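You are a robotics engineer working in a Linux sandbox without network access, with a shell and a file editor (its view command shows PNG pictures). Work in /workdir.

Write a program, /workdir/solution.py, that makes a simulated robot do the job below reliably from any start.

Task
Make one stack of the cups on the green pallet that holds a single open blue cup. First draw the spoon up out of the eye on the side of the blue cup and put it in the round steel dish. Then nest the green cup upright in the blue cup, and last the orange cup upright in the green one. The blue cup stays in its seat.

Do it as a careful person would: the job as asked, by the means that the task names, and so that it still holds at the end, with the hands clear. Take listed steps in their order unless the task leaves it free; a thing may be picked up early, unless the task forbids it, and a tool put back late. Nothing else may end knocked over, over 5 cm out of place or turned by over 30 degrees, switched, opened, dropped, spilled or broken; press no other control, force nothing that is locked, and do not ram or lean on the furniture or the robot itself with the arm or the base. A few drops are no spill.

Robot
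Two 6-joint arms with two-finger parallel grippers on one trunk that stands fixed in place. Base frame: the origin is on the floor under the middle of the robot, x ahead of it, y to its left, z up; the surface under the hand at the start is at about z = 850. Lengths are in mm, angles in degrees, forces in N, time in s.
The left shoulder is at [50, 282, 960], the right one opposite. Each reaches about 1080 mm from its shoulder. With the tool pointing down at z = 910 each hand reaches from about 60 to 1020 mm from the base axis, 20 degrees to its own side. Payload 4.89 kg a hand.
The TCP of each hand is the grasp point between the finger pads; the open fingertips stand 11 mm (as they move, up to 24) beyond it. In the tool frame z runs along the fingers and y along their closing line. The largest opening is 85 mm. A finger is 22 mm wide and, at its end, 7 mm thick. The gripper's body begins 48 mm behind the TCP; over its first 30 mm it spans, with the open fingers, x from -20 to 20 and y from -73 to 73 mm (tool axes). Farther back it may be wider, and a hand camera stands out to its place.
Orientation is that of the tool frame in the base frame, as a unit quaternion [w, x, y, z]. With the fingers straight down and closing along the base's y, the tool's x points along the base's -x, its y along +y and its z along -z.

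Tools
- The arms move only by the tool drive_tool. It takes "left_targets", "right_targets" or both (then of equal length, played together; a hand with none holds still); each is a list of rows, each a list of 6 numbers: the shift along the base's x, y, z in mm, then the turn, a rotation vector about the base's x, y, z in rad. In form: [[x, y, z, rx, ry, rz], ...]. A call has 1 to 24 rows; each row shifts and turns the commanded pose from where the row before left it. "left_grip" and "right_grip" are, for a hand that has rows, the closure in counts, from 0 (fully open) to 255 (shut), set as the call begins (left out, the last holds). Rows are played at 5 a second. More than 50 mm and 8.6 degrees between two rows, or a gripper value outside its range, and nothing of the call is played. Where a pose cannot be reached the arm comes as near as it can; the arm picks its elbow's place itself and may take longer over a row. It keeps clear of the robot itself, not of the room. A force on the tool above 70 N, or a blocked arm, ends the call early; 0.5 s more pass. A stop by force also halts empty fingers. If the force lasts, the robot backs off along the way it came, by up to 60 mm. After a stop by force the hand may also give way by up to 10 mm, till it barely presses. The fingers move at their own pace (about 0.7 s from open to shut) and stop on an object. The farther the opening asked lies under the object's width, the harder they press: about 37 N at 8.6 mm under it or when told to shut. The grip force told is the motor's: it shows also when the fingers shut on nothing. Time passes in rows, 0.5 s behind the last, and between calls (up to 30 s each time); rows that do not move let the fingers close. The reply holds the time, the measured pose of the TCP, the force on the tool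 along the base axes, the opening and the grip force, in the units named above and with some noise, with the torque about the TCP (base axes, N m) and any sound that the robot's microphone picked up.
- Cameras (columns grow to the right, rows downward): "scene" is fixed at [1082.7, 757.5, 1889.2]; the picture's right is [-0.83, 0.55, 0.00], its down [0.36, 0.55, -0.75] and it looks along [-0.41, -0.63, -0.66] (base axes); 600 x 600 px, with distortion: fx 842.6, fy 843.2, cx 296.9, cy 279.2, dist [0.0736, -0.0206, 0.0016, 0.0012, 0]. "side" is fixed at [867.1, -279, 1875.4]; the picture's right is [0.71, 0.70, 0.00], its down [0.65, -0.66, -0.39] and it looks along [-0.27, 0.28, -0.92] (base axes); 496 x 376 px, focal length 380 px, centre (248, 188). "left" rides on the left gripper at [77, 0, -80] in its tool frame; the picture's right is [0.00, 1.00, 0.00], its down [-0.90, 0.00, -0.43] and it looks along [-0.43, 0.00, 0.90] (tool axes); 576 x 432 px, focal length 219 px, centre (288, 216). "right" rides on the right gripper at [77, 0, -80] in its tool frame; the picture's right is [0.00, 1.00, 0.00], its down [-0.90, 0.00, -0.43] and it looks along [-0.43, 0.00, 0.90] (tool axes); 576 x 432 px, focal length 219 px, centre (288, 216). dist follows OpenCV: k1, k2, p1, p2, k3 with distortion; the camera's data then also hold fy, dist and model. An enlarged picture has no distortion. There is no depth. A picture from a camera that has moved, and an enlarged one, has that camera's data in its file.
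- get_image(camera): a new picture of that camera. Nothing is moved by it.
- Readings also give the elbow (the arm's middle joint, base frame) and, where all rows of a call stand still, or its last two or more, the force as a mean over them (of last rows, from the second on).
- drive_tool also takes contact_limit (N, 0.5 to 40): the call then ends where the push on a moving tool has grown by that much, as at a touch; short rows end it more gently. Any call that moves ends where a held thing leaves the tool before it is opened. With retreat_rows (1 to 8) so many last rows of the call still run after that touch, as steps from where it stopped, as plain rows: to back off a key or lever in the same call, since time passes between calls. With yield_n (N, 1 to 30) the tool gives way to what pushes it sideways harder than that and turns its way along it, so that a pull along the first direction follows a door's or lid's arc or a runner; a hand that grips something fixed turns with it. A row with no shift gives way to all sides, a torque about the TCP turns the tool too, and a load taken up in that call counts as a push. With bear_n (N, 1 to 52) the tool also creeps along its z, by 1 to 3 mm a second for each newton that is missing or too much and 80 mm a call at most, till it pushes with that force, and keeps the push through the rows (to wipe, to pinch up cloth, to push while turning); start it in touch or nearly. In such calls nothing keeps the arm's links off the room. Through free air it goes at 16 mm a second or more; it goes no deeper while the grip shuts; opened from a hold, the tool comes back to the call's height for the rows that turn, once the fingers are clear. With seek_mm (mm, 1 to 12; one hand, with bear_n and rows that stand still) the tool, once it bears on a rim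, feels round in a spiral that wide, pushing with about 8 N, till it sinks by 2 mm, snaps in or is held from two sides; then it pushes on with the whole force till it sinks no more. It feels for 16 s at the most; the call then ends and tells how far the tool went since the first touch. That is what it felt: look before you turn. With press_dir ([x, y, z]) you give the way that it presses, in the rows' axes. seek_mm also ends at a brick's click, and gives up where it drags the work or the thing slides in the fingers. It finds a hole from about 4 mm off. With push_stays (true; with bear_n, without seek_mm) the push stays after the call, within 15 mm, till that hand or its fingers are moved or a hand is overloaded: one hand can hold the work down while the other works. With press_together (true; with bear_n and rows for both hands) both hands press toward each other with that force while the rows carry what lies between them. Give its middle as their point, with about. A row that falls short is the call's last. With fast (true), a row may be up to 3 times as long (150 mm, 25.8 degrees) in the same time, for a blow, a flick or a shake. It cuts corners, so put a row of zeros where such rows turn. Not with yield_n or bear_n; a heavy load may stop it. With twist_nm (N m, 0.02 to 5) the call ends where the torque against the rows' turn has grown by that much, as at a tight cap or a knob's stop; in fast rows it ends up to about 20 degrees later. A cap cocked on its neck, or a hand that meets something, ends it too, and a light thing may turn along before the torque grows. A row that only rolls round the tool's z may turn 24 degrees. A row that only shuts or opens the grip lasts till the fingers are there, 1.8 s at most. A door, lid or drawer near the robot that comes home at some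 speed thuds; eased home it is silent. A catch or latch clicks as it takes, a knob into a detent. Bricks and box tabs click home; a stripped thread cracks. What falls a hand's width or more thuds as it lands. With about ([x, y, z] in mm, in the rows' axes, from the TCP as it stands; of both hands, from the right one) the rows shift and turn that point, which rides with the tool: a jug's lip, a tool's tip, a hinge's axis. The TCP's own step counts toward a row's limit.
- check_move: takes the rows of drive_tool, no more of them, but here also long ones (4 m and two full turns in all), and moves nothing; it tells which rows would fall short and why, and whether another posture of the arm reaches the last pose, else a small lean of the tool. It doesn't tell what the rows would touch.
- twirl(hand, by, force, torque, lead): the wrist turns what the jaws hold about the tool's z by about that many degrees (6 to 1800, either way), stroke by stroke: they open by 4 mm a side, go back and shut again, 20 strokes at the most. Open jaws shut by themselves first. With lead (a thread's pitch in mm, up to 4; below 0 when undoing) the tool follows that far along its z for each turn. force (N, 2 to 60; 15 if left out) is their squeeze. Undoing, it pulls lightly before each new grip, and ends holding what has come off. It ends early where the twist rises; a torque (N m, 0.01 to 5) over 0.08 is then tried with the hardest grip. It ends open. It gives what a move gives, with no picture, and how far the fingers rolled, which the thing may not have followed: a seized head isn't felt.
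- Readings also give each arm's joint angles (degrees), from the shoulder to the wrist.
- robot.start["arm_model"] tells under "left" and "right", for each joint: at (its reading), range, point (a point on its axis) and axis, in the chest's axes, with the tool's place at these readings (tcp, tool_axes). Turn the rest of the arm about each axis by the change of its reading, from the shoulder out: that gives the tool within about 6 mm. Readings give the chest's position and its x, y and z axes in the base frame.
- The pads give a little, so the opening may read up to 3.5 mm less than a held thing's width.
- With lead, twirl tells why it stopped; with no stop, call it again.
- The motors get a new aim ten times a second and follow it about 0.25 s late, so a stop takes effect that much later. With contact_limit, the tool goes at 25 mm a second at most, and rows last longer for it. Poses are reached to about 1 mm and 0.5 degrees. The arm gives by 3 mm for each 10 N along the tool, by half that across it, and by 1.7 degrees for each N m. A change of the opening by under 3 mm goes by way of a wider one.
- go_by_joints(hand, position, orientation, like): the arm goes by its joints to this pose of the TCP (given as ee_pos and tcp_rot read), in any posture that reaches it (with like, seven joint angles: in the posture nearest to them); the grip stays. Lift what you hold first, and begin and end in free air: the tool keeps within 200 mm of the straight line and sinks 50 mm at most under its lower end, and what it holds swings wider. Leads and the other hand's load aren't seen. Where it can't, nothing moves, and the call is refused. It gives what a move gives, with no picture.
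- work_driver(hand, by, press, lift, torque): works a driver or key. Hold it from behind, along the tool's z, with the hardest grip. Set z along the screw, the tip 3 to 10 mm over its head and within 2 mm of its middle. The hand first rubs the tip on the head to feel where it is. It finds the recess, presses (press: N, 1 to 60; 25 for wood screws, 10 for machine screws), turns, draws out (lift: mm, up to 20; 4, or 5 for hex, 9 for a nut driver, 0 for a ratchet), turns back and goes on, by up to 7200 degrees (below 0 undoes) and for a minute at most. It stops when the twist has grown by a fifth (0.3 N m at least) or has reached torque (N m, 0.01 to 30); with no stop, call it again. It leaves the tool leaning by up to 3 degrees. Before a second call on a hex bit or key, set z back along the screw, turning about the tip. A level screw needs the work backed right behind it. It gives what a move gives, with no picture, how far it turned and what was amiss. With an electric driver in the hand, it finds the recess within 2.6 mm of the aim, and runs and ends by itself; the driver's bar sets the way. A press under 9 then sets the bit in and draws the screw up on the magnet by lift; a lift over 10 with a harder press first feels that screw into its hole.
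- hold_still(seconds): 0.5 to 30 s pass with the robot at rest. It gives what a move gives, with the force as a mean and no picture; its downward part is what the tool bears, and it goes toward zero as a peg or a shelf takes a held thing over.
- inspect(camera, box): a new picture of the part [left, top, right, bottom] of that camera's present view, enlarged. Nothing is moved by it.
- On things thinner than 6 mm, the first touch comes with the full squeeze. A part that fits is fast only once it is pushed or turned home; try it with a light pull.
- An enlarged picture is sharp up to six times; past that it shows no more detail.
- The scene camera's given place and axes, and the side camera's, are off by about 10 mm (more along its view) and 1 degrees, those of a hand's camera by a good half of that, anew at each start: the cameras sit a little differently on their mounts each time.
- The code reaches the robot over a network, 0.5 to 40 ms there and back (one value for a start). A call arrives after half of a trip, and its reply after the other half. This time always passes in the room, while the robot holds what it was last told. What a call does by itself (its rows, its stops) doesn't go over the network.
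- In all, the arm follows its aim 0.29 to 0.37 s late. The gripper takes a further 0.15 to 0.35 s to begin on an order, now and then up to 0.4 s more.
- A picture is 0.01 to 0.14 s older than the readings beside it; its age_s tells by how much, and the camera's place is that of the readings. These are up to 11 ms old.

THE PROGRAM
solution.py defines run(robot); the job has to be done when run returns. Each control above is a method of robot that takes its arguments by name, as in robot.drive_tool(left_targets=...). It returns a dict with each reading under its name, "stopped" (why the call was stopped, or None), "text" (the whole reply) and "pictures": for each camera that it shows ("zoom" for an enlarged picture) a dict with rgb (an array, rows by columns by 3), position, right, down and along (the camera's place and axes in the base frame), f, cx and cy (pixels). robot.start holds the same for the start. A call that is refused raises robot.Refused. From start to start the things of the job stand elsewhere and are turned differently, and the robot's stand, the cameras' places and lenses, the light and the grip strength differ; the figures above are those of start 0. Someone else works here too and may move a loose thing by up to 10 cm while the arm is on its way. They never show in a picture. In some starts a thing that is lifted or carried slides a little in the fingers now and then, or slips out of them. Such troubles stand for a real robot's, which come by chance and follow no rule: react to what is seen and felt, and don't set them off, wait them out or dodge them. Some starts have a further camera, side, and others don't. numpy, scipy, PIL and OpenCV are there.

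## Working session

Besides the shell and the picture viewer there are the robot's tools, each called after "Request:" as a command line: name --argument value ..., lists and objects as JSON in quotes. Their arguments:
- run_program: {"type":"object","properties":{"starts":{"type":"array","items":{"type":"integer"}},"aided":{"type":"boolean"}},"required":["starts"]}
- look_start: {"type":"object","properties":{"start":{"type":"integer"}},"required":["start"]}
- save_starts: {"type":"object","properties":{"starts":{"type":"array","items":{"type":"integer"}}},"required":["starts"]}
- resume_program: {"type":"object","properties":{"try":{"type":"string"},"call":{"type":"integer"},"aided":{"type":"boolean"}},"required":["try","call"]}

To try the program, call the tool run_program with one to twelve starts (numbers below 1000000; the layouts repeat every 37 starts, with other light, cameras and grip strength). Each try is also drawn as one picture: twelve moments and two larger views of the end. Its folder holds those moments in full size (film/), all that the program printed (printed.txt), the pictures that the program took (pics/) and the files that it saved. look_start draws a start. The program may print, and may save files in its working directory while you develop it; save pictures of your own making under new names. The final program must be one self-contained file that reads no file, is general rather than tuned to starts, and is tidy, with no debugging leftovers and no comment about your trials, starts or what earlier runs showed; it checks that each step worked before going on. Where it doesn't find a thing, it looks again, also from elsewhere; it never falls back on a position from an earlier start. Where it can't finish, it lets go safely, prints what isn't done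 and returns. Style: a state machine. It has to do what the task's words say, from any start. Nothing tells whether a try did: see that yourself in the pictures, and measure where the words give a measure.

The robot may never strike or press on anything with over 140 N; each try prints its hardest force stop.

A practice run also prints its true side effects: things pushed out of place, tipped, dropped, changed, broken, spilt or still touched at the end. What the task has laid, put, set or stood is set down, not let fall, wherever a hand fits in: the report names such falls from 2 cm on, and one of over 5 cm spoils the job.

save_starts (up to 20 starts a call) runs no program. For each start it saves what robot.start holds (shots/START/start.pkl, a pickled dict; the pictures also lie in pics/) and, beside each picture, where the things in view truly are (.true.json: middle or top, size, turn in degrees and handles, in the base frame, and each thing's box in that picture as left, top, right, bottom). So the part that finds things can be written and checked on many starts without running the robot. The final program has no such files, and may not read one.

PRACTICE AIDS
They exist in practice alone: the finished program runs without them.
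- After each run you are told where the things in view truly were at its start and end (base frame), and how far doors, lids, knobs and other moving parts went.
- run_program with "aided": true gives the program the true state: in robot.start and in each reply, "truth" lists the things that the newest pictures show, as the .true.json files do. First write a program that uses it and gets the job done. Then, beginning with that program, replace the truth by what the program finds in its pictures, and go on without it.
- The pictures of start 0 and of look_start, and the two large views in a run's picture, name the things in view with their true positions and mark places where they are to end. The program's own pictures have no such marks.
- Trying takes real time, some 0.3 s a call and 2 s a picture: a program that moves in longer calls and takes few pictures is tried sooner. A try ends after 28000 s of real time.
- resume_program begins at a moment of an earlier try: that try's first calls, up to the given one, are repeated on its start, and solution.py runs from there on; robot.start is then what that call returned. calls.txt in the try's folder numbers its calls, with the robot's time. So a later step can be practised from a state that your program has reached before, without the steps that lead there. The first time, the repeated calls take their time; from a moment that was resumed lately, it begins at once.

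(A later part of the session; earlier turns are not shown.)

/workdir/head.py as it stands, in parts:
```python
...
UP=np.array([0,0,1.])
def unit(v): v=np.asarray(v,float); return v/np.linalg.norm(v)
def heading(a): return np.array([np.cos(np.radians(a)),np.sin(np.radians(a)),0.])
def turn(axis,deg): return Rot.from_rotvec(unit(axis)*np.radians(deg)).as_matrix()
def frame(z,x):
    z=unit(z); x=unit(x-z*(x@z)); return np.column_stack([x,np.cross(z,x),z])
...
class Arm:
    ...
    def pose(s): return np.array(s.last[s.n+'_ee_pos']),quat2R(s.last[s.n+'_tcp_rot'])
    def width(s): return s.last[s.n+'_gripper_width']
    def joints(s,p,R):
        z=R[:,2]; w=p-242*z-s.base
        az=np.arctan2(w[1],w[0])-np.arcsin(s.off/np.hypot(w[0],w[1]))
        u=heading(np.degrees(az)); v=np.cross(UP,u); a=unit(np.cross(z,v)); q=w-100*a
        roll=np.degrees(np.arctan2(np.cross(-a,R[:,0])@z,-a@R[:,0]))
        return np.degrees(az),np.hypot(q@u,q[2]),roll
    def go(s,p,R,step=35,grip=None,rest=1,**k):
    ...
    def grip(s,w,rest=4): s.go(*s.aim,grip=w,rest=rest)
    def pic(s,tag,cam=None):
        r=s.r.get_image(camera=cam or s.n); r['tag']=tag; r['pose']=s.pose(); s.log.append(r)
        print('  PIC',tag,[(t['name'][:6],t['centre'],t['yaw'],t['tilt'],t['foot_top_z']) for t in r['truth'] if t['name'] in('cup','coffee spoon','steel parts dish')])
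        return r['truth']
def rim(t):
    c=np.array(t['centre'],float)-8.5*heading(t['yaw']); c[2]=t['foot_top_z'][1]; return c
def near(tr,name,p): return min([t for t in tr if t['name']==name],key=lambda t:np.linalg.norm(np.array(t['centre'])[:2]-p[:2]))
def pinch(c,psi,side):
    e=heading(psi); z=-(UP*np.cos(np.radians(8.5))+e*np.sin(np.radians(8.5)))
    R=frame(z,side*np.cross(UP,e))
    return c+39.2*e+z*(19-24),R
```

Request:
run_program --starts '[0,1,2,3,4,5,6,7]' --aided true

```text
start 0: the program ran to its end; ended at 31 s after 20 calls; force stops 0; side effects: none; picture: runs/005_start0/film.png
truly, at the start (base frame, mm): coffee spoon middle [858.0, 43.0, 942.0], turned -24.0 degrees; steel parts dish middle [657.0, -259.0, 871.0], turned 36.0 degrees; cup middle [764.0, -48.0, 898.0], turned -177.0 degrees; cup middle [866.0, 82.0, 925.0], turned -100.0 degrees; cup middle [502.0, 243.0, 898.0], turned -79.0 degrees; puzzle tray middle [670.0, 420.0, 856.0], turned -88.0 degrees
truly, at the end (base frame, mm): coffee spoon middle [657.0, -265.0, 867.0], turned 83.0 degrees; steel parts dish middle [657.0, -260.0, 871.0], turned 35.0 degrees; cup middle [764.0, -48.0, 898.0], turned -177.0 degrees; cup middle [866.0, 83.0, 925.0], turned -100.0 degrees; cup middle [502.0, 243.0, 898.0], turned -79.0 degrees; L-shaped puzzle piece middle [812.0, -364.0, 853.0], turned -172.0 degrees; puzzle tile middle [848.0, -409.0, 853.0], turned -84.0 degrees; stepped puzzle piece middle [824.0, -462.0, 853.0], turned -174.0 degrees; puzzle bar middle [1029.0, -338.0, 853.0], turned -178.0 degrees; puzzle tray middle [670.0, 420.0, 856.0], turned -88.0 degrees
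2.0, 25.5, 0.0, 80.9, 99.4, 106.9, -67.1] []
  PIC turned [('coffee', [659.0, -257.0, 954.0], 83.0, 143, [912.0, 995.0]), ('steel ', [657.0, -259.0, 871.0], 36.0, 0, [850.0, 892.0]), ('cup', [764.0, -48.0, 898.0], -177.0, 0, [850.0, 945.0]), ('cup', [866.0, 83.0, 925.0], -100.0, 0, [877.0, 973.0]), ('cup', [502.0, 243.0, 898.0], -79.0, 0, [850.0, 945.0])]
SPOON turned [17.5 -1.2 45.3] [659.0, -257.0, 954.0] 143 29.1
  PIC dish [('coffee', [659.0, -257.0, 954.0], 83.0, 143, [912.0, 995.0]), ('steel ', [657.0, -259.0, 871.0], 36.0, 0, [850.0, 892.0]), ('cup', [764.0, -48.0, 898.0], -177.0, 0, [850.0, 945.0]), ('cup', [866.0, 83.0, 925.0], -100.0, 0, [877.0, 973.0]), ('cup', [502.0, 243.0, 898.0], -79.0, 0, [850.0, 945.0])]
right t 23.6 [ 663. -227.  921.] err [ 0.8 -0.5  1.8] 0.18 stop None w 29.1 36.6 F [-0.4, 0.5, -0.4] [ 12. 594. -67.] [11.9, 28.7, 0.0, 86.7, 108.5, 106.9, -67.1] []
right t 26.7 [ 663. -227.  878.] err [ 0.   0.3 11.9] 0.18 stop stopped in row 13 (right hand): the force on the tool changed by as much as was asked; the commanded pose now lies on the row's line, as far along as the tool got w 29.1 37.2 F [1.5, 0.1, 0.0] [ 12. 580. -67.] [11.9, 30.7, 0.0, 88.8, 112.7, 106.8, -67.1] []
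  PIC down [('coffee', [657.0, -265.0, 872.0], 82.0, 179, [861.0, 883.0]), ('steel ', [657.0, -260.0, 871.0], 35.0, 0, [850.0, 892.0]), ('cup', [764.0, -48.0, 898.0], -177.0, 0, [850.0, 945.0]), ('cup', [866.0, 83.0, 925.0], -100.0, 0, [877.0, 973.0]), ('cup', [502.0, 243.0, 898.0], -79.0, 0, [850.0, 945.0])]
SPOON down [30.8 -1.  28.7] [657.0, -265.0, 872.0] 179 29.1
DOWN [0.03966579 0.26577771 8.92812342]
right t 28.6 [ 663. -227.  890.] err [-0.2 -0.7  0.1] 0.0 stop None w 39.9 0.0 F [0.3, -0.7, -0.5] [ 12. 584. -67.] [11.9, 30.6, 0.0, 89.0, 112.8, 106.8, -67.2] []
right t 30.2 [ 666. -209.  938.] err [ 0.  -0.2  0.1] 0.18 stop None w 39.9 0.0 F [-0.8, -0.1, -0.1] [ 13. 610. -66.] [13.3, 29.0, 0.0, 83.6, 105.4, 106.6, -65.7] []
  PIC released [('coffee', [657.0, -265.0, 867.0], 83.0, 174, [852.0, 883.0]), ('steel ', [657.0, -260.0, 871.0], 35.0, 0, [850.0, 892.0]), ('cup', [764.0, -48.0, 898.0], -177.0, 0, [850.0, 945.0]), ('cup', [866.0, 83.0, 925.0], -100.0, 0, [877.0, 973.0]), ('cup', [502.0, 243.0, 898.0], -79.0, 0, [850.0, 945.0])]
SPOON released [31.4 -0.8 84.9] [657.0, -265.0, 867.0] 174 39.9
right t 31.5 [ 666. -209.  998.] err [-0.5  1.1  0.5] 0.0 stop None w 39.9 0.0 F [0.4, 0.1, 0.2] [ 13. 634. -66.] [13.5, 26.4, 0.0, 78.3, 97.4, 106.6, -65.5] []

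start 1: the program ran to its end; ended at 32 s after 20 calls; force stops 0; side effects: none; picture: runs/005_start1/film.png
truly, at the start (base frame, mm): coffee spoon middle [844.0, -140.0, 942.0], turned -24.0 degrees; steel parts dish middle [845.0, -337.0, 871.0], turned -13.0 degrees; cup middle [497.0, -266.0, 898.0], turned 24.0 degrees; cup middle [852.0, -101.0, 925.0], turned -100.0 degrees; cup middle [598.0, 174.0, 898.0], turned -150.0 degrees
truly, at the end (base frame, mm): coffee spoon middle [840.0, -337.0, 867.0], turned 82.0 degrees; steel parts dish middle [845.0, -337.0, 871.0], turned -13.0 degrees; cup middle [497.0, -266.0, 898.0], turned 24.0 degrees; cup middle [852.0, -101.0, 925.0], turned -100.0 degrees; cup middle [598.0, 174.0, 898.0], turned -150.0 degrees; puzzle bar middle [979.0, -338.0, 853.0], turned -178.0 degrees; puzzle bar middle [988.0, -447.0, 853.0], turned -176.0 degrees; cup pallet middle [910.0, -39.0, 875.0], turned -90.0 degrees; L-shaped puzzle piece middle [799.0, -547.0, 853.0], turned -172.0 degrees; puzzle tile middle [835.0, -592.0, 853.0], turned -84.0 degrees; suction tool middle [924.0, -658.0, 910.0], turned -152.0 degrees; stepped puzzle piece middle [811.0, -645.0, 853.0], turned -174.0 degrees; puzzle tray middle [620.0, 420.0, 856.0], turned -88.0 degrees; cup pallet middle [650.0, -655.0, 875.0], turned -90.0 degrees
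] [3.9, 49.3, 0.0, 42.0, 86.6, 107.5, -75.4] []
  PIC turned [('coffee', [845.0, -329.0, 958.0], 79.0, 143, [916.0, 999.0]), ('steel ', [845.0, -337.0, 871.0], -13.0, 0, [850.0, 892.0]), ('cup', [497.0, -266.0, 898.0], 24.0, 0, [850.0, 945.0]), ('cup', [852.0, -101.0, 925.0], -100.0, 0, [877.0, 973.0]), ('cup', [598.0, 174.0, 898.0], -150.0, 0, [850.0, 945.0])]
SPOON turned [12.7  0.1 38. ] [845.0, -329.0, 958.0] 143 29.1
  PIC dish [('coffee', [845.0, -329.0, 958.0], 79.0, 143, [916.0, 999.0]), ('steel ', [845.0, -337.0, 871.0], -13.0, 0, [850.0, 892.0]), ('cup', [497.0, -266.0, 898.0], 24.0, 0, [850.0, 945.0]), ('cup', [852.0, -101.0, 925.0], -100.0, 0, [877.0, 973.0]), ('cup', [598.0, 174.0, 898.0], -150.0, 0, [850.0, 945.0])]
right t 23.4 [ 851. -305.  921.] err [-1.6  1.4 -1.6] 0.26 stop None w 29.1 27.9 F [-0.1, 0.1, 0.8] [  4. 742. -75.] [4.0, 50.7, 0.0, 49.9, 95.9, 107.6, -75.3] []
right t 26.6 [ 851. -305.  878.] err [-0.5  0.2 12. ] 0.28 stop stopped in row 13 (right hand): the force on the tool changed by as much as was asked; the commanded pose now lies on the row's line, as far along as the tool got w 29.1 27.4 F [-0.6, 0.2, 0.0] [  4. 731. -75.] [3.8, 51.7, 0.0, 52.4, 99.8, 107.2, -75.6] []
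  PIC down [('coffee', [845.0, -337.0, 876.0], 80.0, 178, [864.0, 888.0]), ('steel ', [845.0, -337.0, 871.0], -13.0, 0, [850.0, 892.0]), ('cup', [497.0, -266.0, 898.0], 24.0, 0, [850.0, 945.0]), ('cup', [852.0, -101.0, 925.0], -100.0, 0, [877.0, 973.0]), ('cup', [598.0, 174.0, 898.0], -150.0, 0, [850.0, 945.0])]
SPOON down [26.4 -0.5 22.9] [845.0, -337.0, 876.0] 178 29.1
DOWN [-0.46033421  0.16577771  9.02812342]
right t 28.7 [ 850. -305.  890.] err [0. 0. 0.] 0.0 stop None w 39.8 0.1 F [0.2, 0.4, -0.1] [  4. 733. -76.] [3.8, 51.7, 0.0, 52.4, 99.8, 107.2, -75.6] []
right t 30.4 [ 854. -287.  938.] err [ 0.  -0.1 -0.2] 0.25 stop None w 39.8 0.0 F [0.8, 0.0, 0.8] [  5. 754. -74.] [5.1, 51.8, 0.0, 44.9, 91.6, 107.5, -74.1] []
  PIC released [('coffee', [840.0, -337.0, 867.0], 82.0, 174, [852.0, 883.0]), ('steel ', [845.0, -337.0, 871.0], -13.0, 0, [850.0, 892.0]), ('cup', [497.0, -266.0, 898.0], 24.0, 0, [850.0, 945.0]), ('cup', [852.0, -101.0, 925.0], -100.0, 0, [877.0, 973.0]), ('cup', [598.0, 174.0, 898.0], -150.0, 0, [850.0, 945.0])]
SPOON released [26.8  4.7 83.1] [840.0, -337.0, 867.0] 174 39.8
right t 31.7 [ 854. -287.  998.] err [-0.2 -0.7  0.8] 0.0 stop None w 39.8 0.0 F [-0.4, 0.3, 0.3] [  5. 774. -74.] [5.1, 51.1, 0.0, 37.3, 83.4, 107.5, -74.1] []

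start 2: the program ran to its end; ended at 35 s after 20 calls; force stops 0; side effects: none; picture: runs/005_start2/film.png
truly, at the start (base frame, mm): coffee spoon middle [894.0, -115.0, 942.0], turned -24.0 degrees; steel parts dish middle [603.0, -447.0, 871.0], turned 171.0 degrees; cup middle [483.0, -157.0, 898.0], turned 172.0 degrees; cup middle [902.0, -76.0, 925.0], turned -100.0 degrees; cup middle [444.0, -6.0, 898.0], turned -116.0 degrees
truly, at the end (base frame, mm): coffee spoon middle [599.0, -448.0, 867.0], turned 81.0 degrees; steel parts dish middle [603.0, -447.0, 871.0], turned 171.0 degrees; cup middle [483.0, -157.0, 898.0], turned 172.0 degrees; cup middle [902.0, -75.0, 925.0], turned -100.0 degrees; cup middle [444.0, -6.0, 898.0], turned -116.0 degrees; cup pallet middle [700.0, -655.0, 875.0], turned -90.0 degrees; L-shaped puzzle piece middle [849.0, -522.0, 853.0], turned -172.0 degrees; puzzle tile middle [885.0, -567.0, 853.0], turned -84.0 degrees; stepped puzzle piece middle [861.0, -620.0, 853.0], turned -174.0 degrees; puzzle tray middle [670.0, 420.0, 856.0], turned -88.0 degrees
.0, 100.6, 111.6, 108.1, -85.3] []
  PIC turned [('coffee', [605.0, -439.0, 955.0], 79.0, 143, [913.0, 997.0]), ('steel ', [603.0, -447.0, 871.0], 171.0, 0, [850.0, 892.0]), ('cup', [483.0, -157.0, 898.0], 172.0, 0, [850.0, 945.0]), ('cup', [902.0, -75.0, 925.0], -100.0, 0, [877.0, 973.0]), ('cup', [444.0, -6.0, 898.0], -116.0, 0, [850.0, 945.0])]
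SPOON turned [12.3  0.6 40.1] [605.0, -439.0, 955.0] 143 29.0
  PIC dish [('coffee', [605.0, -439.0, 955.0], 79.0, 143, [913.0, 997.0]), ('steel ', [603.0, -447.0, 871.0], 171.0, 0, [850.0, 892.0]), ('cup', [483.0, -157.0, 898.0], 172.0, 0, [850.0, 945.0]), ('cup', [902.0, -75.0, 925.0], -100.0, 0, [877.0, 973.0]), ('cup', [444.0, -6.0, 898.0], -116.0, 0, [850.0, 945.0])]
right t 26.8 [ 609. -415.  921.] err [ 0.9  0.9 -1.4] 0.24 stop None w 29.0 42.9 F [-0.3, 0.0, 0.8] [ -6. 491. -86.] [-5.6, 17.0, 0.0, 106.2, 121.7, 108.1, -85.2] []
right t 29.9 [ 609. -415.  878.] err [ 1.2  1.2 11.8] 0.12 stop stopped in row 13 (right hand): the force on the tool changed by as much as was asked; the commanded pose now lies on the row's line, as far along as the tool got w 29.0 43.2 F [-0.1, 0.4, 0.6] [ -6. 475. -86.] [-5.6, 19.4, 0.0, 108.0, 126.0, 108.0, -85.3] []
  PIC down [('coffee', [604.0, -447.0, 875.0], 80.0, 178, [864.0, 886.0]), ('steel ', [603.0, -447.0, 871.0], 171.0, 0, [850.0, 892.0]), ('cup', [483.0, -157.0, 898.0], 172.0, 0, [850.0, 945.0]), ('cup', [902.0, -75.0, 925.0], -100.0, 0, [877.0, 973.0]), ('cup', [444.0, -6.0, 898.0], -116.0, 0, [850.0, 945.0])]
SPOON down [27.1 -0.  24.2] [604.0, -447.0, 875.0] 178 29.0
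DOWN [1.23966579 1.16577771 8.82812342]
right t 31.9 [ 610. -414.  890.] err [-0.7 -0.9  0.3] 0.0 stop None w 39.4 0.1 F [-0.1, 0.6, 0.1] [ -6. 481. -85.] [-5.7, 19.3, 0.0, 108.1, 126.0, 108.0, -85.3] []
right t 33.6 [ 612. -397.  938.] err [-0.2 -2.2 -1.3] 0.12 stop None w 39.4 0.0 F [0.1, 0.5, 0.0] [ -4. 504. -84.] [-4.0, 16.2, 0.0, 104.2, 118.4, 108.0, -83.6] []
  PIC released [('coffee', [599.0, -448.0, 867.0], 81.0, 174, [852.0, 883.0]), ('steel ', [603.0, -447.0, 871.0], 171.0, 0, [850.0, 892.0]), ('cup', [483.0, -157.0, 898.0], 172.0, 0, [850.0, 945.0]), ('cup', [902.0, -75.0, 925.0], -100.0, 0, [877.0, 973.0]), ('cup', [444.0, -6.0, 898.0], -116.0, 0, [850.0, 945.0])]
SPOON released [26.1  3.9 81.6] [599.0, -448.0, 867.0] 174 39.4
right t 34.8 [ 612. -399.  996.] err [ 0.1 -0.2 -0.1] 0.11 stop None w 39.4 0.1 F [0.2, 0.3, 0.7] [ -4. 530. -84.] [-4.1, 12.6, 0.0, 99.1, 109.7, 107.9, -83.7] []

start 3: the program ran to its end; ended at 32 s after 20 calls; force stops 0; side effects: none; picture: runs/005_start3/film.png
truly, at the start (base frame, mm): coffee spoon middle [679.0, -7.0, 942.0], turned -24.0 degrees; steel parts dish middle [446.0, -271.0, 871.0], turned -67.0 degrees; cup middle [362.0, 17.0, 898.0], turned -21.0 degrees; cup middle [687.0, 32.0, 925.0], turned -100.0 degrees; cup middle [412.0, 367.0, 898.0], turned 112.0 degrees; puzzle tray middle [570.0, 370.0, 856.0], turned -88.0 degrees
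truly, at the end (base frame, mm): coffee spoon middle [444.0, -275.0, 867.0], turned 81.0 degrees; steel parts dish middle [446.0, -271.0, 871.0], turned -67.0 degrees; cup middle [362.0, 17.0, 898.0], turned -21.0 degrees; cup middle [687.0, 34.0, 925.0], turned -99.0 degrees; cup middle [412.0, 367.0, 898.0], turned 112.0 degrees; L-shaped puzzle piece middle [634.0, -414.0, 853.0], turned -172.0 degrees; puzzle tile middle [670.0, -459.0, 853.0], turned -84.0 degrees; stepped puzzle piece middle [646.0, -512.0, 853.0], turned -174.0 degrees; lid stopper middle [478.0, 685.0, 872.0], turned to 0.0 degrees (shut 0.0, open 80.0); puzzle tray middle [570.0, 370.0, 856.0], turned -88.0 degrees; cup lid middle [469.0, 704.0, 860.0], turned 110.0 degrees; cup pallet middle [745.0, 94.0, 875.0], turned -90.0 degrees
truly, parts that move: lid stopper turns from 0 (shut) to 80 (open) degrees: 0 at the start, 0 to 0 on the way, 0 at the end
[15.8, -0.8, 0.0, 113.0, 104.4, 106.3, -62.9] []
  PIC turned [('coffee', [446.0, -264.0, 960.0], 80.0, 142, [918.0, 1002.0]), ('steel ', [446.0, -271.0, 871.0], -67.0, 0, [850.0, 892.0]), ('cup', [362.0, 17.0, 898.0], -21.0, 0, [850.0, 945.0]), ('cup', [687.0, 34.0, 925.0], -99.0, 0, [877.0, 973.0]), ('cup', [412.0, 367.0, 898.0], 112.0, 0, [850.0, 945.0])]
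SPOON turned [12.5  0.6 38.9] [446.0, -264.0, 960.0] 142 29.4
  PIC dish [('coffee', [446.0, -264.0, 960.0], 80.0, 142, [918.0, 1002.0]), ('steel ', [446.0, -271.0, 871.0], -67.0, 0, [850.0, 892.0]), ('cup', [362.0, 17.0, 898.0], -21.0, 0, [850.0, 945.0]), ('cup', [687.0, 34.0, 925.0], -99.0, 0, [877.0, 973.0]), ('cup', [412.0, 367.0, 898.0], 112.0, 0, [850.0, 945.0])]
right t 23.4 [ 452. -239.  921.] err [-1.9 -0.4  2. ] 0.32 stop None w 29.4 24.3 F [0.0, -0.5, 0.1] [ 16. 414. -63.] [15.9, 4.1, 0.0, 119.5, 115.8, 106.2, -62.8] []
right t 26.7 [ 452. -239.  878.] err [-0.9 -0.6 12.1] 0.32 stop stopped in row 13 (right hand): the force on the tool changed by as much as was asked; the commanded pose now lies on the row's line, as far along as the tool got w 29.4 23.3 F [0.4, -0.2, 0.8] [ 16. 394. -63.] [15.8, 7.3, 0.0, 121.9, 121.4, 106.2, -62.9] []
  PIC down [('coffee', [446.0, -274.0, 874.0], 81.0, 179, [864.0, 885.0]), ('steel ', [446.0, -271.0, 871.0], -67.0, 0, [850.0, 892.0]), ('cup', [362.0, 17.0, 898.0], -21.0, 0, [850.0, 945.0]), ('cup', [687.0, 34.0, 925.0], -99.0, 0, [877.0, 973.0]), ('cup', [412.0, 367.0, 898.0], 112.0, 0, [850.0, 945.0])]
SPOON down [27.6 -1.3 25.7] [446.0, -274.0, 874.0] 179 29.4
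DOWN [-0.86033421 -0.63422229  9.12812342]
right t 28.8 [ 451. -240.  890.] err [-0.9  0.5  0.1] 0.0 stop None w 39.9 0.1 F [0.5, -0.9, 0.8] [ 16. 397. -63.] [15.9, 7.2, 0.0, 122.0, 121.4, 106.1, -62.8] []
right t 30.4 [ 455. -221.  938.] err [-0.6 -0.1  0.4] 0.35 stop None w 39.9 0.0 F [0.3, 0.5, 0.3] [ 18. 434. -61.] [17.7, 4.8, 0.0, 115.9, 111.9, 105.5, -61.0] []
  PIC released [('coffee', [444.0, -275.0, 867.0], 81.0, 174, [852.0, 883.0]), ('steel ', [446.0, -271.0, 871.0], -67.0, 0, [850.0, 892.0]), ('cup', [362.0, 17.0, 898.0], -21.0, 0, [850.0, 945.0]), ('cup', [687.0, 34.0, 925.0], -99.0, 0, [877.0, 973.0]), ('cup', [412.0, 367.0, 898.0], 112.0, 0, [850.0, 945.0])]
SPOON released [30.2  0.3 84.5] [444.0, -275.0, 867.0] 174 39.9
right t 31.6 [ 454. -221.  998.] err [-0.9  0.2 -0.6] 0.16 stop None w 39.9 0.1 F [0.0, -0.8, 0.2] [ 18. 468. -61.] [17.8, 0.8, 0.0, 110.3, 102.5, 105.5, -60.9] []

start 4: the program ran to its end; ended at 33 s after 20 calls; force stops 0; side effects: none; picture: runs/005_start4/film.png
truly, at the start (base frame, mm): coffee spoon middle [794.0, 31.0, 942.0], turned -24.0 degrees; steel parts dish middle [460.0, -295.0, 871.0], turned -53.0 degrees; cup middle [455.0, -20.0, 898.0], turned 75.0 degrees; cup middle [802.0, 70.0, 925.0], turned -100.0 degrees; cup middle [495.0, 180.0, 898.0], turned 146.0 degrees; puzzle tray middle [570.0, 470.0, 856.0], turned -88.0 degrees
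truly, at the end (base frame, mm): coffee spoon middle [457.0, -294.0, 867.0], turned 83.0 degrees; steel parts dish middle [460.0, -295.0, 871.0], turned -53.0 degrees; cup middle [455.0, -20.0, 898.0], turned 75.0 degrees; cup middle [802.0, 72.0, 925.0], turned -100.0 degrees; cup middle [495.0, 180.0, 898.0], turned 146.0 degrees; L-shaped puzzle piece middle [749.0, -376.0, 853.0], turned -172.0 degrees; puzzle tray middle [570.0, 470.0, 856.0], turned -88.0 degrees; puzzle tile middle [785.0, -421.0, 853.0], turned -84.0 degrees; stepped puzzle piece middle [761.0, -474.0, 853.0], turned -174.0 degrees; cup pallet middle [600.0, -605.0, 875.0], turned -90.0 degrees
6, -0.1, 0.0, 112.9, 105.6, 106.6, -66.2] []
  PIC turned [('coffee', [461.0, -286.0, 957.0], 79.0, 142, [914.0, 1000.0]), ('steel ', [460.0, -295.0, 871.0], -53.0, 0, [850.0, 892.0]), ('cup', [455.0, -20.0, 898.0], 75.0, 0, [850.0, 945.0]), ('cup', [802.0, 72.0, 925.0], -100.0, 0, [877.0, 973.0]), ('cup', [495.0, 180.0, 898.0], 146.0, 0, [850.0, 945.0])]
SPOON turned [12.7  0.5 38.7] [461.0, -286.0, 957.0] 142 29.3
  PIC dish [('coffee', [461.0, -286.0, 957.0], 79.0, 142, [914.0, 1000.0]), ('steel ', [460.0, -295.0, 871.0], -53.0, 0, [850.0, 892.0]), ('cup', [455.0, -20.0, 898.0], 75.0, 0, [850.0, 945.0]), ('cup', [802.0, 72.0, 925.0], -100.0, 0, [877.0, 973.0]), ('cup', [495.0, 180.0, 898.0], 146.0, 0, [850.0, 945.0])]
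right t 24.5 [ 466. -263.  921.] err [ 1.4 -0.9 -1.4] 0.28 stop None w 27.9 36.4 F [0.1, 0.1, 1.7] [ 13. 413. -66.] [12.5, 5.1, 0.0, 119.3, 117.0, 106.8, -66.4] []
right t 27.6 [ 466. -263.  878.] err [ 0.   0.4 12.4] 0.14 stop stopped in row 13 (right hand): the force on the tool changed by as much as was asked; the commanded pose now lies on the row's line, as far along as the tool got w 27.9 36.7 F [0.5, -1.1, 0.4] [ 13. 393. -66.] [12.6, 7.7, 0.0, 121.6, 122.0, 106.6, -66.3] []
  PIC down [('coffee', [461.0, -295.0, 876.0], 83.0, 167, [861.0, 892.0]), ('steel ', [460.0, -295.0, 871.0], -53.0, 0, [850.0, 892.0]), ('cup', [455.0, -20.0, 898.0], 75.0, 0, [850.0, 945.0]), ('cup', [802.0, 72.0, 925.0], -100.0, 0, [877.0, 973.0]), ('cup', [495.0, 180.0, 898.0], 146.0, 0, [850.0, 945.0])]
SPOON down [26.2 -1.  23.5] [461.0, -295.0, 876.0] 167 27.9
DOWN [0.03966579 0.36577771 9.42812342]
right t 29.6 [ 466. -263.  890.] err [-0.1 -0.1  0. ] 0.0 stop None w 40.2 0.1 F [-0.1, -0.4, -0.4] [ 13. 399. -66.] [12.6, 7.7, 0.0, 121.6, 122.0, 106.6, -66.3] []
right t 31.3 [ 469. -245.  938.] err [-0.2  0.2 -0.3] 0.11 stop None w 40.2 0.0 F [0.2, -0.3, -0.1] [ 15. 433. -64.] [14.7, 4.9, 0.0, 116.2, 113.4, 106.4, -64.2] []
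  PIC released [('coffee', [457.0, -294.0, 867.0], 83.0, 174, [852.0, 883.0]), ('steel ', [460.0, -295.0, 871.0], -53.0, 0, [850.0, 892.0]), ('cup', [455.0, -20.0, 898.0], 75.0, 0, [850.0, 945.0]), ('cup', [802.0, 72.0, 925.0], -100.0, 0, [877.0, 973.0]), ('cup', [495.0, 180.0, 898.0], 146.0, 0, [850.0, 945.0])]
SPOON released [26.1  3.  82.6] [457.0, -294.0, 867.0] 174 40.2
right t 32.6 [ 469. -245.  998.] err [-0.1 -0.5  0.4] 0.11 stop None w 40.2 0.0 F [0.2, 0.4, -1.1] [ 15. 466. -64.] [14.6, 0.8, 0.0, 110.7, 104.0, 106.3, -64.3] []

start 5: the program ran to its end; ended at 33 s after 20 calls; force stops 0; side effects: none; picture: runs/005_start5/film.png
truly, at the start (base frame, mm): coffee spoon middle [844.0, -58.0, 942.0], turned -24.0 degrees; steel parts dish middle [707.0, -340.0, 871.0], turned 59.0 degrees; cup middle [479.0, -256.0, 898.0], turned 92.0 degrees; cup middle [852.0, -19.0, 925.0], turned -100.0 degrees; cup middle [471.0, 2.0, 898.0], turned -154.0 degrees
truly, at the end (base frame, mm): coffee spoon middle [703.0, -340.0, 867.0], turned 79.0 degrees; steel parts dish middle [707.0, -340.0, 871.0], turned 59.0 degrees; cup middle [479.0, -256.0, 898.0], turned 92.0 degrees; cup middle [852.0, -18.0, 925.0], turned -102.0 degrees; cup middle [471.0, 2.0, 898.0], turned -154.0 degrees; L-shaped puzzle piece middle [799.0, -466.0, 853.0], turned -172.0 degrees; puzzle tile middle [835.0, -510.0, 853.0], turned -84.0 degrees; puzzle bar middle [979.0, -288.0, 853.0], turned -178.0 degrees; stepped puzzle piece middle [811.0, -563.0, 853.0], turned -174.0 degrees; puzzle bar middle [988.0, -396.0, 853.0], turned -176.0 degrees; cup pallet middle [650.0, -605.0, 875.0], turned -90.0 degrees; suction tool middle [925.0, -608.0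, 910.0], turned -152.0 degrees; cup pallet middle [910.0, 43.0, 875.0], turned -90.0 degrees; puzzle tray middle [620.0, 470.0, 856.0], turned -88.0 degrees
 -75.] [4.5, 28.4, 0.0, 77.2, 100.6, 107.4, -74.6] []
  PIC turned [('coffee', [707.0, -329.0, 957.0], 78.0, 142, [915.0, 999.0]), ('steel ', [707.0, -340.0, 871.0], 59.0, 0, [850.0, 892.0]), ('cup', [479.0, -256.0, 898.0], 92.0, 0, [850.0, 945.0]), ('cup', [852.0, -18.0, 925.0], -102.0, 0, [877.0, 973.0]), ('cup', [471.0, 2.0, 898.0], -154.0, 0, [850.0, 945.0])]
SPOON turned [11.7  0.8 38.1] [707.0, -329.0, 957.0] 142 29.0
  PIC dish [('coffee', [707.0, -329.0, 957.0], 78.0, 142, [915.0, 999.0]), ('steel ', [707.0, -340.0, 871.0], 59.0, 0, [850.0, 892.0]), ('cup', [479.0, -256.0, 898.0], 92.0, 0, [850.0, 945.0]), ('cup', [852.0, -18.0, 925.0], -102.0, 0, [877.0, 973.0]), ('cup', [471.0, 2.0, 898.0], -154.0, 0, [850.0, 945.0])]
right t 24.9 [ 713. -308.  921.] err [-2.8  3.6 -3.8] 0.32 stop None w 29.0 21.7 F [-0.8, 0.1, 1.1] [  4. 611. -75.] [4.7, 31.6, 0.0, 83.4, 110.0, 107.4, -74.4] []
right t 28.2 [ 713. -308.  878.] err [ 1.3 -1.9 12. ] 0.08 stop stopped in row 14 (right hand): the force on the tool changed by as much as was asked; the commanded pose now lies on the row's line, as far along as the tool got w 29.0 21.7 F [-0.3, 0.1, 0.6] [  4. 599. -75.] [4.2, 33.4, 0.0, 85.0, 113.9, 107.4, -75.2] []
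  PIC down [('coffee', [708.0, -341.0, 876.0], 78.0, 177, [864.0, 888.0]), ('steel ', [707.0, -340.0, 871.0], 59.0, 0, [850.0, 892.0]), ('cup', [479.0, -256.0, 898.0], 92.0, 0, [850.0, 945.0]), ('cup', [852.0, -18.0, 925.0], -102.0, 0, [877.0, 973.0]), ('cup', [471.0, 2.0, 898.0], -154.0, 0, [850.0, 945.0])]
SPOON down [25.3  0.5 22.8] [708.0, -341.0, 876.0] 177 29.0
DOWN [ 1.33966579 -1.93422229  9.02812342]
right t 30.2 [ 714. -310.  890.] err [0.1 0.  0. ] 0.0 stop None w 40.0 0.1 F [-0.3, 0.1, -0.4] [  4. 603. -75.] [4.2, 33.4, 0.0, 85.0, 114.0, 107.4, -75.2] []
right t 31.9 [ 716. -290.  938.] err [-1.5 -0.3 -0. ] 0.12 stop None w 40.0 0.0 F [0.4, -0.7, 0.5] [  6. 625. -73.] [5.9, 31.3, 0.0, 80.7, 107.1, 107.3, -73.5] []
  PIC released [('coffee', [703.0, -340.0, 867.0], 79.0, 174, [852.0, 883.0]), ('steel ', [707.0, -340.0, 871.0], 59.0, 0, [850.0, 892.0]), ('cup', [479.0, -256.0, 898.0], 92.0, 0, [850.0, 945.0]), ('cup', [852.0, -18.0, 925.0], -102.0, 0, [877.0, 973.0]), ('cup', [471.0, 2.0, 898.0], -154.0, 0, [850.0, 945.0])]
SPOON released [26.4  2.7 83. ] [703.0, -340.0, 867.0] 174 40.0
right t 33.3 [ 714. -290.  998.] err [-0.7 -2.3 -0.5] 0.27 stop None w 40.0 0.0 F [-0.1, 0.6, 0.1] [  6. 647. -73.] [5.7, 28.5, 0.0, 76.0, 99.8, 107.3, -73.7] []

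start 6: the program ran to its end; ended at 33 s after 20 calls; force stops 0; side effects: none; picture: runs/005_start6/film.png
truly, at the start (base frame, mm): coffee spoon middle [746.0, 43.0, 942.0], turned -24.0 degrees; steel parts dish middle [460.0, -255.0, 871.0], turned 30.0 degrees; cup middle [461.0, -36.0, 898.0], turned 111.0 degrees; cup middle [754.0, 82.0, 925.0], turned -100.0 degrees; cup middle [414.0, 182.0, 898.0], turned -172.0 degrees; L-shaped puzzle piece middle [700.0, -364.0, 853.0], turned -172.0 degrees; puzzle tile middle [737.0, -409.0, 853.0], turned -84.0 degrees
truly, at the end (base frame, mm): coffee spoon middle [455.0, -254.0, 867.0], turned 80.0 degrees; steel parts dish middle [460.0, -255.0, 871.0], turned 30.0 degrees; cup middle [461.0, -36.0, 898.0], turned 111.0 degrees; cup middle [754.0, 84.0, 925.0], turned -100.0 degrees; cup middle [414.0, 182.0, 898.0], turned -172.0 degrees; L-shaped puzzle piece middle [700.0, -364.0, 853.0], turned -172.0 degrees; puzzle tile middle [737.0, -409.0, 853.0], turned -84.0 degrees; stepped puzzle piece middle [712.0, -462.0, 853.0], turned -174.0 degrees; puzzle tray middle [620.0, 420.0, 856.0], turned -88.0 degrees; lid stopper middle [529.0, 735.0, 872.0], turned to 0.0 degrees (shut 0.0, open 80.0); cup lid middle [519.0, 753.0, 860.0], turned 110.0 degrees
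truly, parts that move: lid stopper turns from 0 (shut) to 80 (open) degrees: 0 at the start, 0 to 0 on the way, 0 at the end
.0, 109.8, 103.8, 106.3, -61.0] []
  PIC turned [('coffee', [460.0, -246.0, 958.0], 79.0, 142, [915.0, 1001.0]), ('steel ', [460.0, -255.0, 871.0], 30.0, 0, [850.0, 892.0]), ('cup', [461.0, -36.0, 898.0], 111.0, 0, [850.0, 945.0]), ('cup', [754.0, 84.0, 925.0], -100.0, 0, [877.0, 973.0]), ('cup', [414.0, 182.0, 898.0], -172.0, 0, [850.0, 945.0])]
SPOON turned [12.8  1.  39. ] [460.0, -246.0, 958.0] 142 29.3
  PIC dish [('coffee', [460.0, -246.0, 958.0], 79.0, 142, [915.0, 1001.0]), ('steel ', [460.0, -255.0, 871.0], 30.0, 0, [850.0, 892.0]), ('cup', [461.0, -36.0, 898.0], 111.0, 0, [850.0, 945.0]), ('cup', [754.0, 84.0, 925.0], -100.0, 0, [877.0, 973.0]), ('cup', [414.0, 182.0, 898.0], -172.0, 0, [850.0, 945.0])]
right t 24.2 [ 466. -223.  921.] err [-0.9  0.9  0.1] 0.24 stop None w 29.3 24.5 F [-0.1, -0.6, 0.6] [ 17. 433. -62.] [17.4, 7.3, 0.0, 116.1, 114.8, 106.0, -61.2] []
right t 27.4 [ 466. -223.  878.] err [-0.3  1.7 11.8] 0.19 stop stopped in row 13 (right hand): the force on the tool changed by as much as was asked; the commanded pose now lies on the row's line, as far along as the tool got w 28.8 24.9 F [0.2, 0.6, 1.0] [ 17. 414. -62.] [17.4, 10.1, 0.0, 118.3, 119.8, 105.9, -61.1] []
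  PIC down [('coffee', [460.0, -254.0, 876.0], 81.0, 175, [863.0, 888.0]), ('steel ', [460.0, -255.0, 871.0], 30.0, 0, [850.0, 892.0]), ('cup', [461.0, -36.0, 898.0], 111.0, 0, [850.0, 945.0]), ('cup', [754.0, 84.0, 925.0], -100.0, 0, [877.0, 973.0]), ('cup', [414.0, 182.0, 898.0], -172.0, 0, [850.0, 945.0])]
SPOON down [26.8 -0.5 23. ] [460.0, -254.0, 876.0] 175 28.8
DOWN [-0.26033421  1.66577771  8.82812342]
right t 29.6 [ 465. -222.  890.] err [-0.1  0.   0. ] 0.09 stop None w 40.4 0.2 F [-0.4, -0.4, -0.3] [ 17. 420. -61.] [17.4, 10.1, 0.0, 118.3, 119.8, 105.9, -61.1] []
right t 31.3 [ 469. -205.  938.] err [-0.9 -1.2  1.6] 0.36 stop None w 40.4 0.1 F [-0.2, 0.7, 1.0] [ 19. 453. -60.] [19.1, 7.2, 0.0, 112.9, 111.3, 105.8, -60.0] []
  PIC released [('coffee', [455.0, -254.0, 867.0], 80.0, 174, [852.0, 883.0]), ('steel ', [460.0, -255.0, 871.0], 30.0, 0, [850.0, 892.0]), ('cup', [461.0, -36.0, 898.0], 111.0, 0, [850.0, 945.0]), ('cup', [754.0, 84.0, 925.0], -100.0, 0, [877.0, 973.0]), ('cup', [414.0, 182.0, 898.0], -172.0, 0, [850.0, 945.0])]
SPOON released [24.3  4.9 84. ] [455.0, -254.0, 867.0] 174 40.4
right t 32.6 [ 468. -206.  999.] err [ 1.3 -2.2 -1. ] 0.0 stop None w 40.4 0.1 F [-0.6, 0.1, -0.4] [ 19. 485. -60.] [18.8, 3.5, 0.0, 107.5, 102.3, 105.8, -60.3] []

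start 7: the program ran to its end; ended at 34 s after 20 calls; force stops 0; side effects: none; picture: runs/005_start7/film.png
truly, at the start (base frame, mm): coffee spoon middle [844.0, -100.0, 942.0], turned -24.0 degrees; steel parts dish middle [550.0, -366.0, 871.0], turned -37.0 degrees; cup middle [617.0, -149.0, 898.0], turned 75.0 degrees; cup middle [852.0, -61.0, 925.0], turned -100.0 degrees; cup middle [396.0, -8.0, 898.0], turned 16.0 degrees
truly, at the end (base frame, mm): coffee spoon middle [544.0, -366.0, 867.0], turned 96.0 degrees; steel parts dish middle [550.0, -366.0, 871.0], turned -37.0 degrees; cup middle [617.0, -149.0, 898.0], turned 75.0 degrees; cup middle [852.0, -59.0, 925.0], turned -102.0 degrees; cup middle [396.0, -8.0, 898.0], turned 16.0 degrees; L-shaped puzzle piece middle [799.0, -507.0, 853.0], turned -172.0 degrees; cup pallet middle [650.0, -655.0, 875.0], turned -90.0 degrees; puzzle tile middle [835.0, -552.0, 853.0], turned -84.0 degrees; stepped puzzle piece middle [811.0, -605.0, 853.0], turned -174.0 degrees; puzzle tray middle [620.0, 420.0, 856.0], turned -88.0 degrees; puzzle bar middle [979.0, -338.0, 853.0], turned -178.0 degrees
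.] [2.8, 7.4, 0.0, 105.9, 109.4, 107.4, -76.6] []
  PIC turned [('coffee', [551.0, -356.0, 955.0], 78.0, 139, [910.0, 1000.0]), ('steel ', [550.0, -366.0, 871.0], -37.0, 0, [850.0, 892.0]), ('cup', [617.0, -149.0, 898.0], 75.0, 0, [850.0, 945.0]), ('cup', [852.0, -59.0, 925.0], -102.0, 0, [877.0, 973.0]), ('cup', [396.0, -8.0, 898.0], 16.0, 0, [850.0, 945.0])]
SPOON turned [11.   0.4 38.8] [551.0, -356.0, 955.0] 139 27.3
  PIC dish [('coffee', [551.0, -356.0, 955.0], 78.0, 139, [910.0, 1000.0]), ('steel ', [550.0, -366.0, 871.0], -37.0, 0, [850.0, 892.0]), ('cup', [617.0, -149.0, 898.0], 75.0, 0, [850.0, 945.0]), ('cup', [852.0, -59.0, 925.0], -102.0, 0, [877.0, 973.0]), ('cup', [396.0, -8.0, 898.0], 16.0, 0, [850.0, 945.0])]
right t 25.3 [ 556. -334.  921.] err [-0.9  1.2 -1.9] 0.22 stop None w 26.8 24.6 F [0.2, -0.5, 0.1] [  3. 461. -77.] [2.9, 12.2, 0.0, 111.8, 120.1, 107.4, -76.6] []
right t 28.3 [ 556. -334.  878.] err [-0.5  1.2 12.7] 0.2 stop stopped in row 12 (right hand): the force on the tool changed by as much as was asked; the commanded pose now lies on the row's line, as far along as the tool got w 6.7 24.3 F [0.5, -1.0, -0.1] [  3. 444. -77.] [3.0, 14.7, 0.0, 113.7, 124.5, 107.7, -76.4] []
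  PIC down [('coffee', [554.0, -367.0, 874.0], 79.0, 90, [852.0, 897.0]), ('steel ', [550.0, -366.0, 871.0], -37.0, 0, [850.0, 892.0]), ('cup', [617.0, -149.0, 898.0], 75.0, 0, [850.0, 945.0]), ('cup', [852.0, -59.0, 925.0], -102.0, 0, [877.0, 973.0]), ('cup', [396.0, -8.0, 898.0], 16.0, 0, [850.0, 945.0])]
SPOON down [26.6 -4.7 26. ] [554.0, -367.0, 874.0] 90 6.7
DOWN [-0.46033421  1.16577771  9.72812342]
right t 30.6 [ 555. -333.  890.] err [-0.1  0.   0. ] 0.0 stop None w 39.8 0.1 F [-0.3, -0.1, -0.4] [  3. 448. -76.] [3.0, 14.7, 0.0, 113.7, 124.5, 107.7, -76.4] []
right t 32.3 [ 559. -316.  938.] err [ 0.  -0.2 -0. ] 0.27 stop None w 39.8 0.1 F [0.0, 0.6, -0.3] [  5. 477. -74.] [4.8, 12.0, 0.0, 108.6, 115.6, 107.3, -74.7] []
  PIC released [('coffee', [544.0, -366.0, 867.0], 96.0, 13, [845.0, 888.0]), ('steel ', [550.0, -366.0, 871.0], -37.0, 0, [850.0, 892.0]), ('cup', [617.0, -149.0, 898.0], 75.0, 0, [850.0, 945.0]), ('cup', [852.0, -59.0, 925.0], -102.0, 0, [877.0, 973.0]), ('cup', [396.0, -8.0, 898.0], 16.0, 0, [850.0, 945.0])]
SPOON released [27.   5.8 83.2] [544.0, -366.0, 867.0] 13 39.8
right t 33.6 [ 559. -316.  998.] err [ 0.6 -0.2  1.1] 0.11 stop None w 39.8 0.1 F [0.1, 0.1, 0.0] [  5. 508. -75.] [4.7, 8.3, 0.0, 103.1, 106.5, 107.3, -74.7] []
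```

```bash
cd /workdir; cat > exp3.py <<'E'
_f=[]
def print(*a):
    if not _f: _f.append(open('dbg.txt','w'))
    _f[0].write(' '.join(str(x) for x in a)+'\n'); _f[0].flush()
def run(robot):
    _f.clear()
    A={n:Arm(robot,n) for n in('left','right')}; a=A['right']
    tr=robot.start['truth']
    cups=[t for t in tr if t['name']=='cup']; green,blue,orange=cups
    dish=np.array([t for t in tr if t['name']=='steel parts dish'][0]['centre'],float); dish[2]=864
    DOWN=np.diag([-1.,1,-1])
    park={'left':[400,480,1200],'right':[400,-480,1200]}
    A['left'].go(park['left'],DOWN)
    def sp(tag,name='coffee spoon'):
        p,R=a.pose(); t=min([t for t in a.pic(tag) if t['name']==name],key=lambda t:np.linalg.norm(t['centre']-p))
        print('HELD',name[:3],tag,np.round((np.array(t['centre'])-p)@R,1),t['centre'],t['tilt'],a.width(),a.last['stopped'])
    C=rim(blue)
    def spoon():
        er=heading(blue['yaw']); et=np.cross(UP,er); tau=np.radians(40)
        z=np.sin(tau)*et-np.cos(tau)*UP; R=frame(z,-et)
        P=C+53.7*er+et*1.5+UP*(2.5+11*np.sin(tau))-z*24+et*4
        a.go(P-z*60+UP*60,R,grip=22); a.go(P-z*40,R);  a.go(P,R,step=8,contact_limit=6)
        a.grip(0); sp('gripped')
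        d=unit(UP+0.188*er)
        a.go(P+d*90,R,step=5); sp('out')
        if a.width()<2: return
        e=-er; el=np.radians(52)
        z2=-(np.cos(el)*e+np.sin(el)*UP); R2=frame(z2,-e)
        def put(): return dish+e*42+UP*(3+11*np.cos(el)+4)-z2*24-R2@(R.T@er)*-6
        P2=put()
        a.go(P2+UP*190,R,step=30); sp('over')
        if a.width()<2: return
        a.go(P2+UP*110,R2); sp('turned')
        if a.width()<2: return
        t=a.pic('dish')
        dish[:2]=near(t,'steel parts dish',dish)['centre'][:2]; P2=put()
        a.go(P2+UP*30,R2); a.go(P2-UP*10,R2,step=3,contact_limit=4); sp('down'); print('DOWN',a.pose()[0]-P2)
        a.grip(24); a.go(a.aim[0]-z2*60,R2,step=15); sp('released')
    spoon()
    p,R=a.pose(); a.go(p+UP*120,R)
    top=C.copy()
    for cup in (green,orange):
        c=rim(cup)
        n=min(A,key=lambda n:np.linalg.norm((A[n].base-C)[:2])+.3*np.linalg.norm((A[n].base-c)[:2]))
        if A[n] is not a: a.go(park[a.n],DOWN); a=A[n]
        b=a.base-top; psi2=np.degrees(np.arctan2(b[1],b[0]))
        def best(cup):
            c=rim(cup)
            return min([(abs(q-psi2)+.2*abs(a.joints(*pinch(c,q,sd))[2]),q,sd) for q in psi2+np.arange(-90,91,10) for sd in(1,-1) if heading(q)@heading(cup['yaw'])<.7 and abs(a.joints(*pinch(c,q,sd))[2])<165])[1:]
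        for k in range(3):
            psi,sd=best(cup); P,R=pinch(c,psi,sd)
            a.go([P[0],P[1],1100],R,grip=26); a.go(P-R[:,2]*60,R); cup=near(a.pic('precup'),'cup',c)
            if np.linalg.norm(rim(cup)-c)<3: break
            print('MOVED',c,rim(cup)); c=rim(cup)
        a.go(P,R,step=8,contact_limit=6); a.grip(0); sp('pinched','cup')
        def lost():
            if a.width()<1: print('LOST',a.last['time'],a.pose()[0]); robot.hold_still(seconds=2); a.pic('lost','scene'); return True
        a.go(P+UP*160,R,step=25); sp('lifted','cup')
        if lost(): break
        P2,R2=pinch(top+UP*24.5,psi2,sd)
        T=turn(np.cross(UP,heading(psi2)),8); bot=top+UP*16; Ph=bot+T@(P2+UP*87-bot)
        a.go(Ph,T@R2,step=25); sp('above','cup')
        if lost(): break
        a.go(P2+UP*45,R2,step=8); a.go(P2-UP*6,R2,step=2,contact_limit=3); sp('touch','cup')
        print('DOWN',a.pose()[0]-P2)
        a.grip(20); a.go(a.aim[0]-R2[:,2]*35,R2,step=8); a.pic('nested')
        top=top+UP*24.5
        a.go(a.aim[0]+heading(psi2)*80+UP*40,R2)
    a.go(park[a.n],DOWN); a.pic('end','scene')
    pickle.dump(A['right'].log+A['left'].log,open('log.pkl','wb'))
E
cat head.py exp3.py > solution.py
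```

```text
(no output)
```

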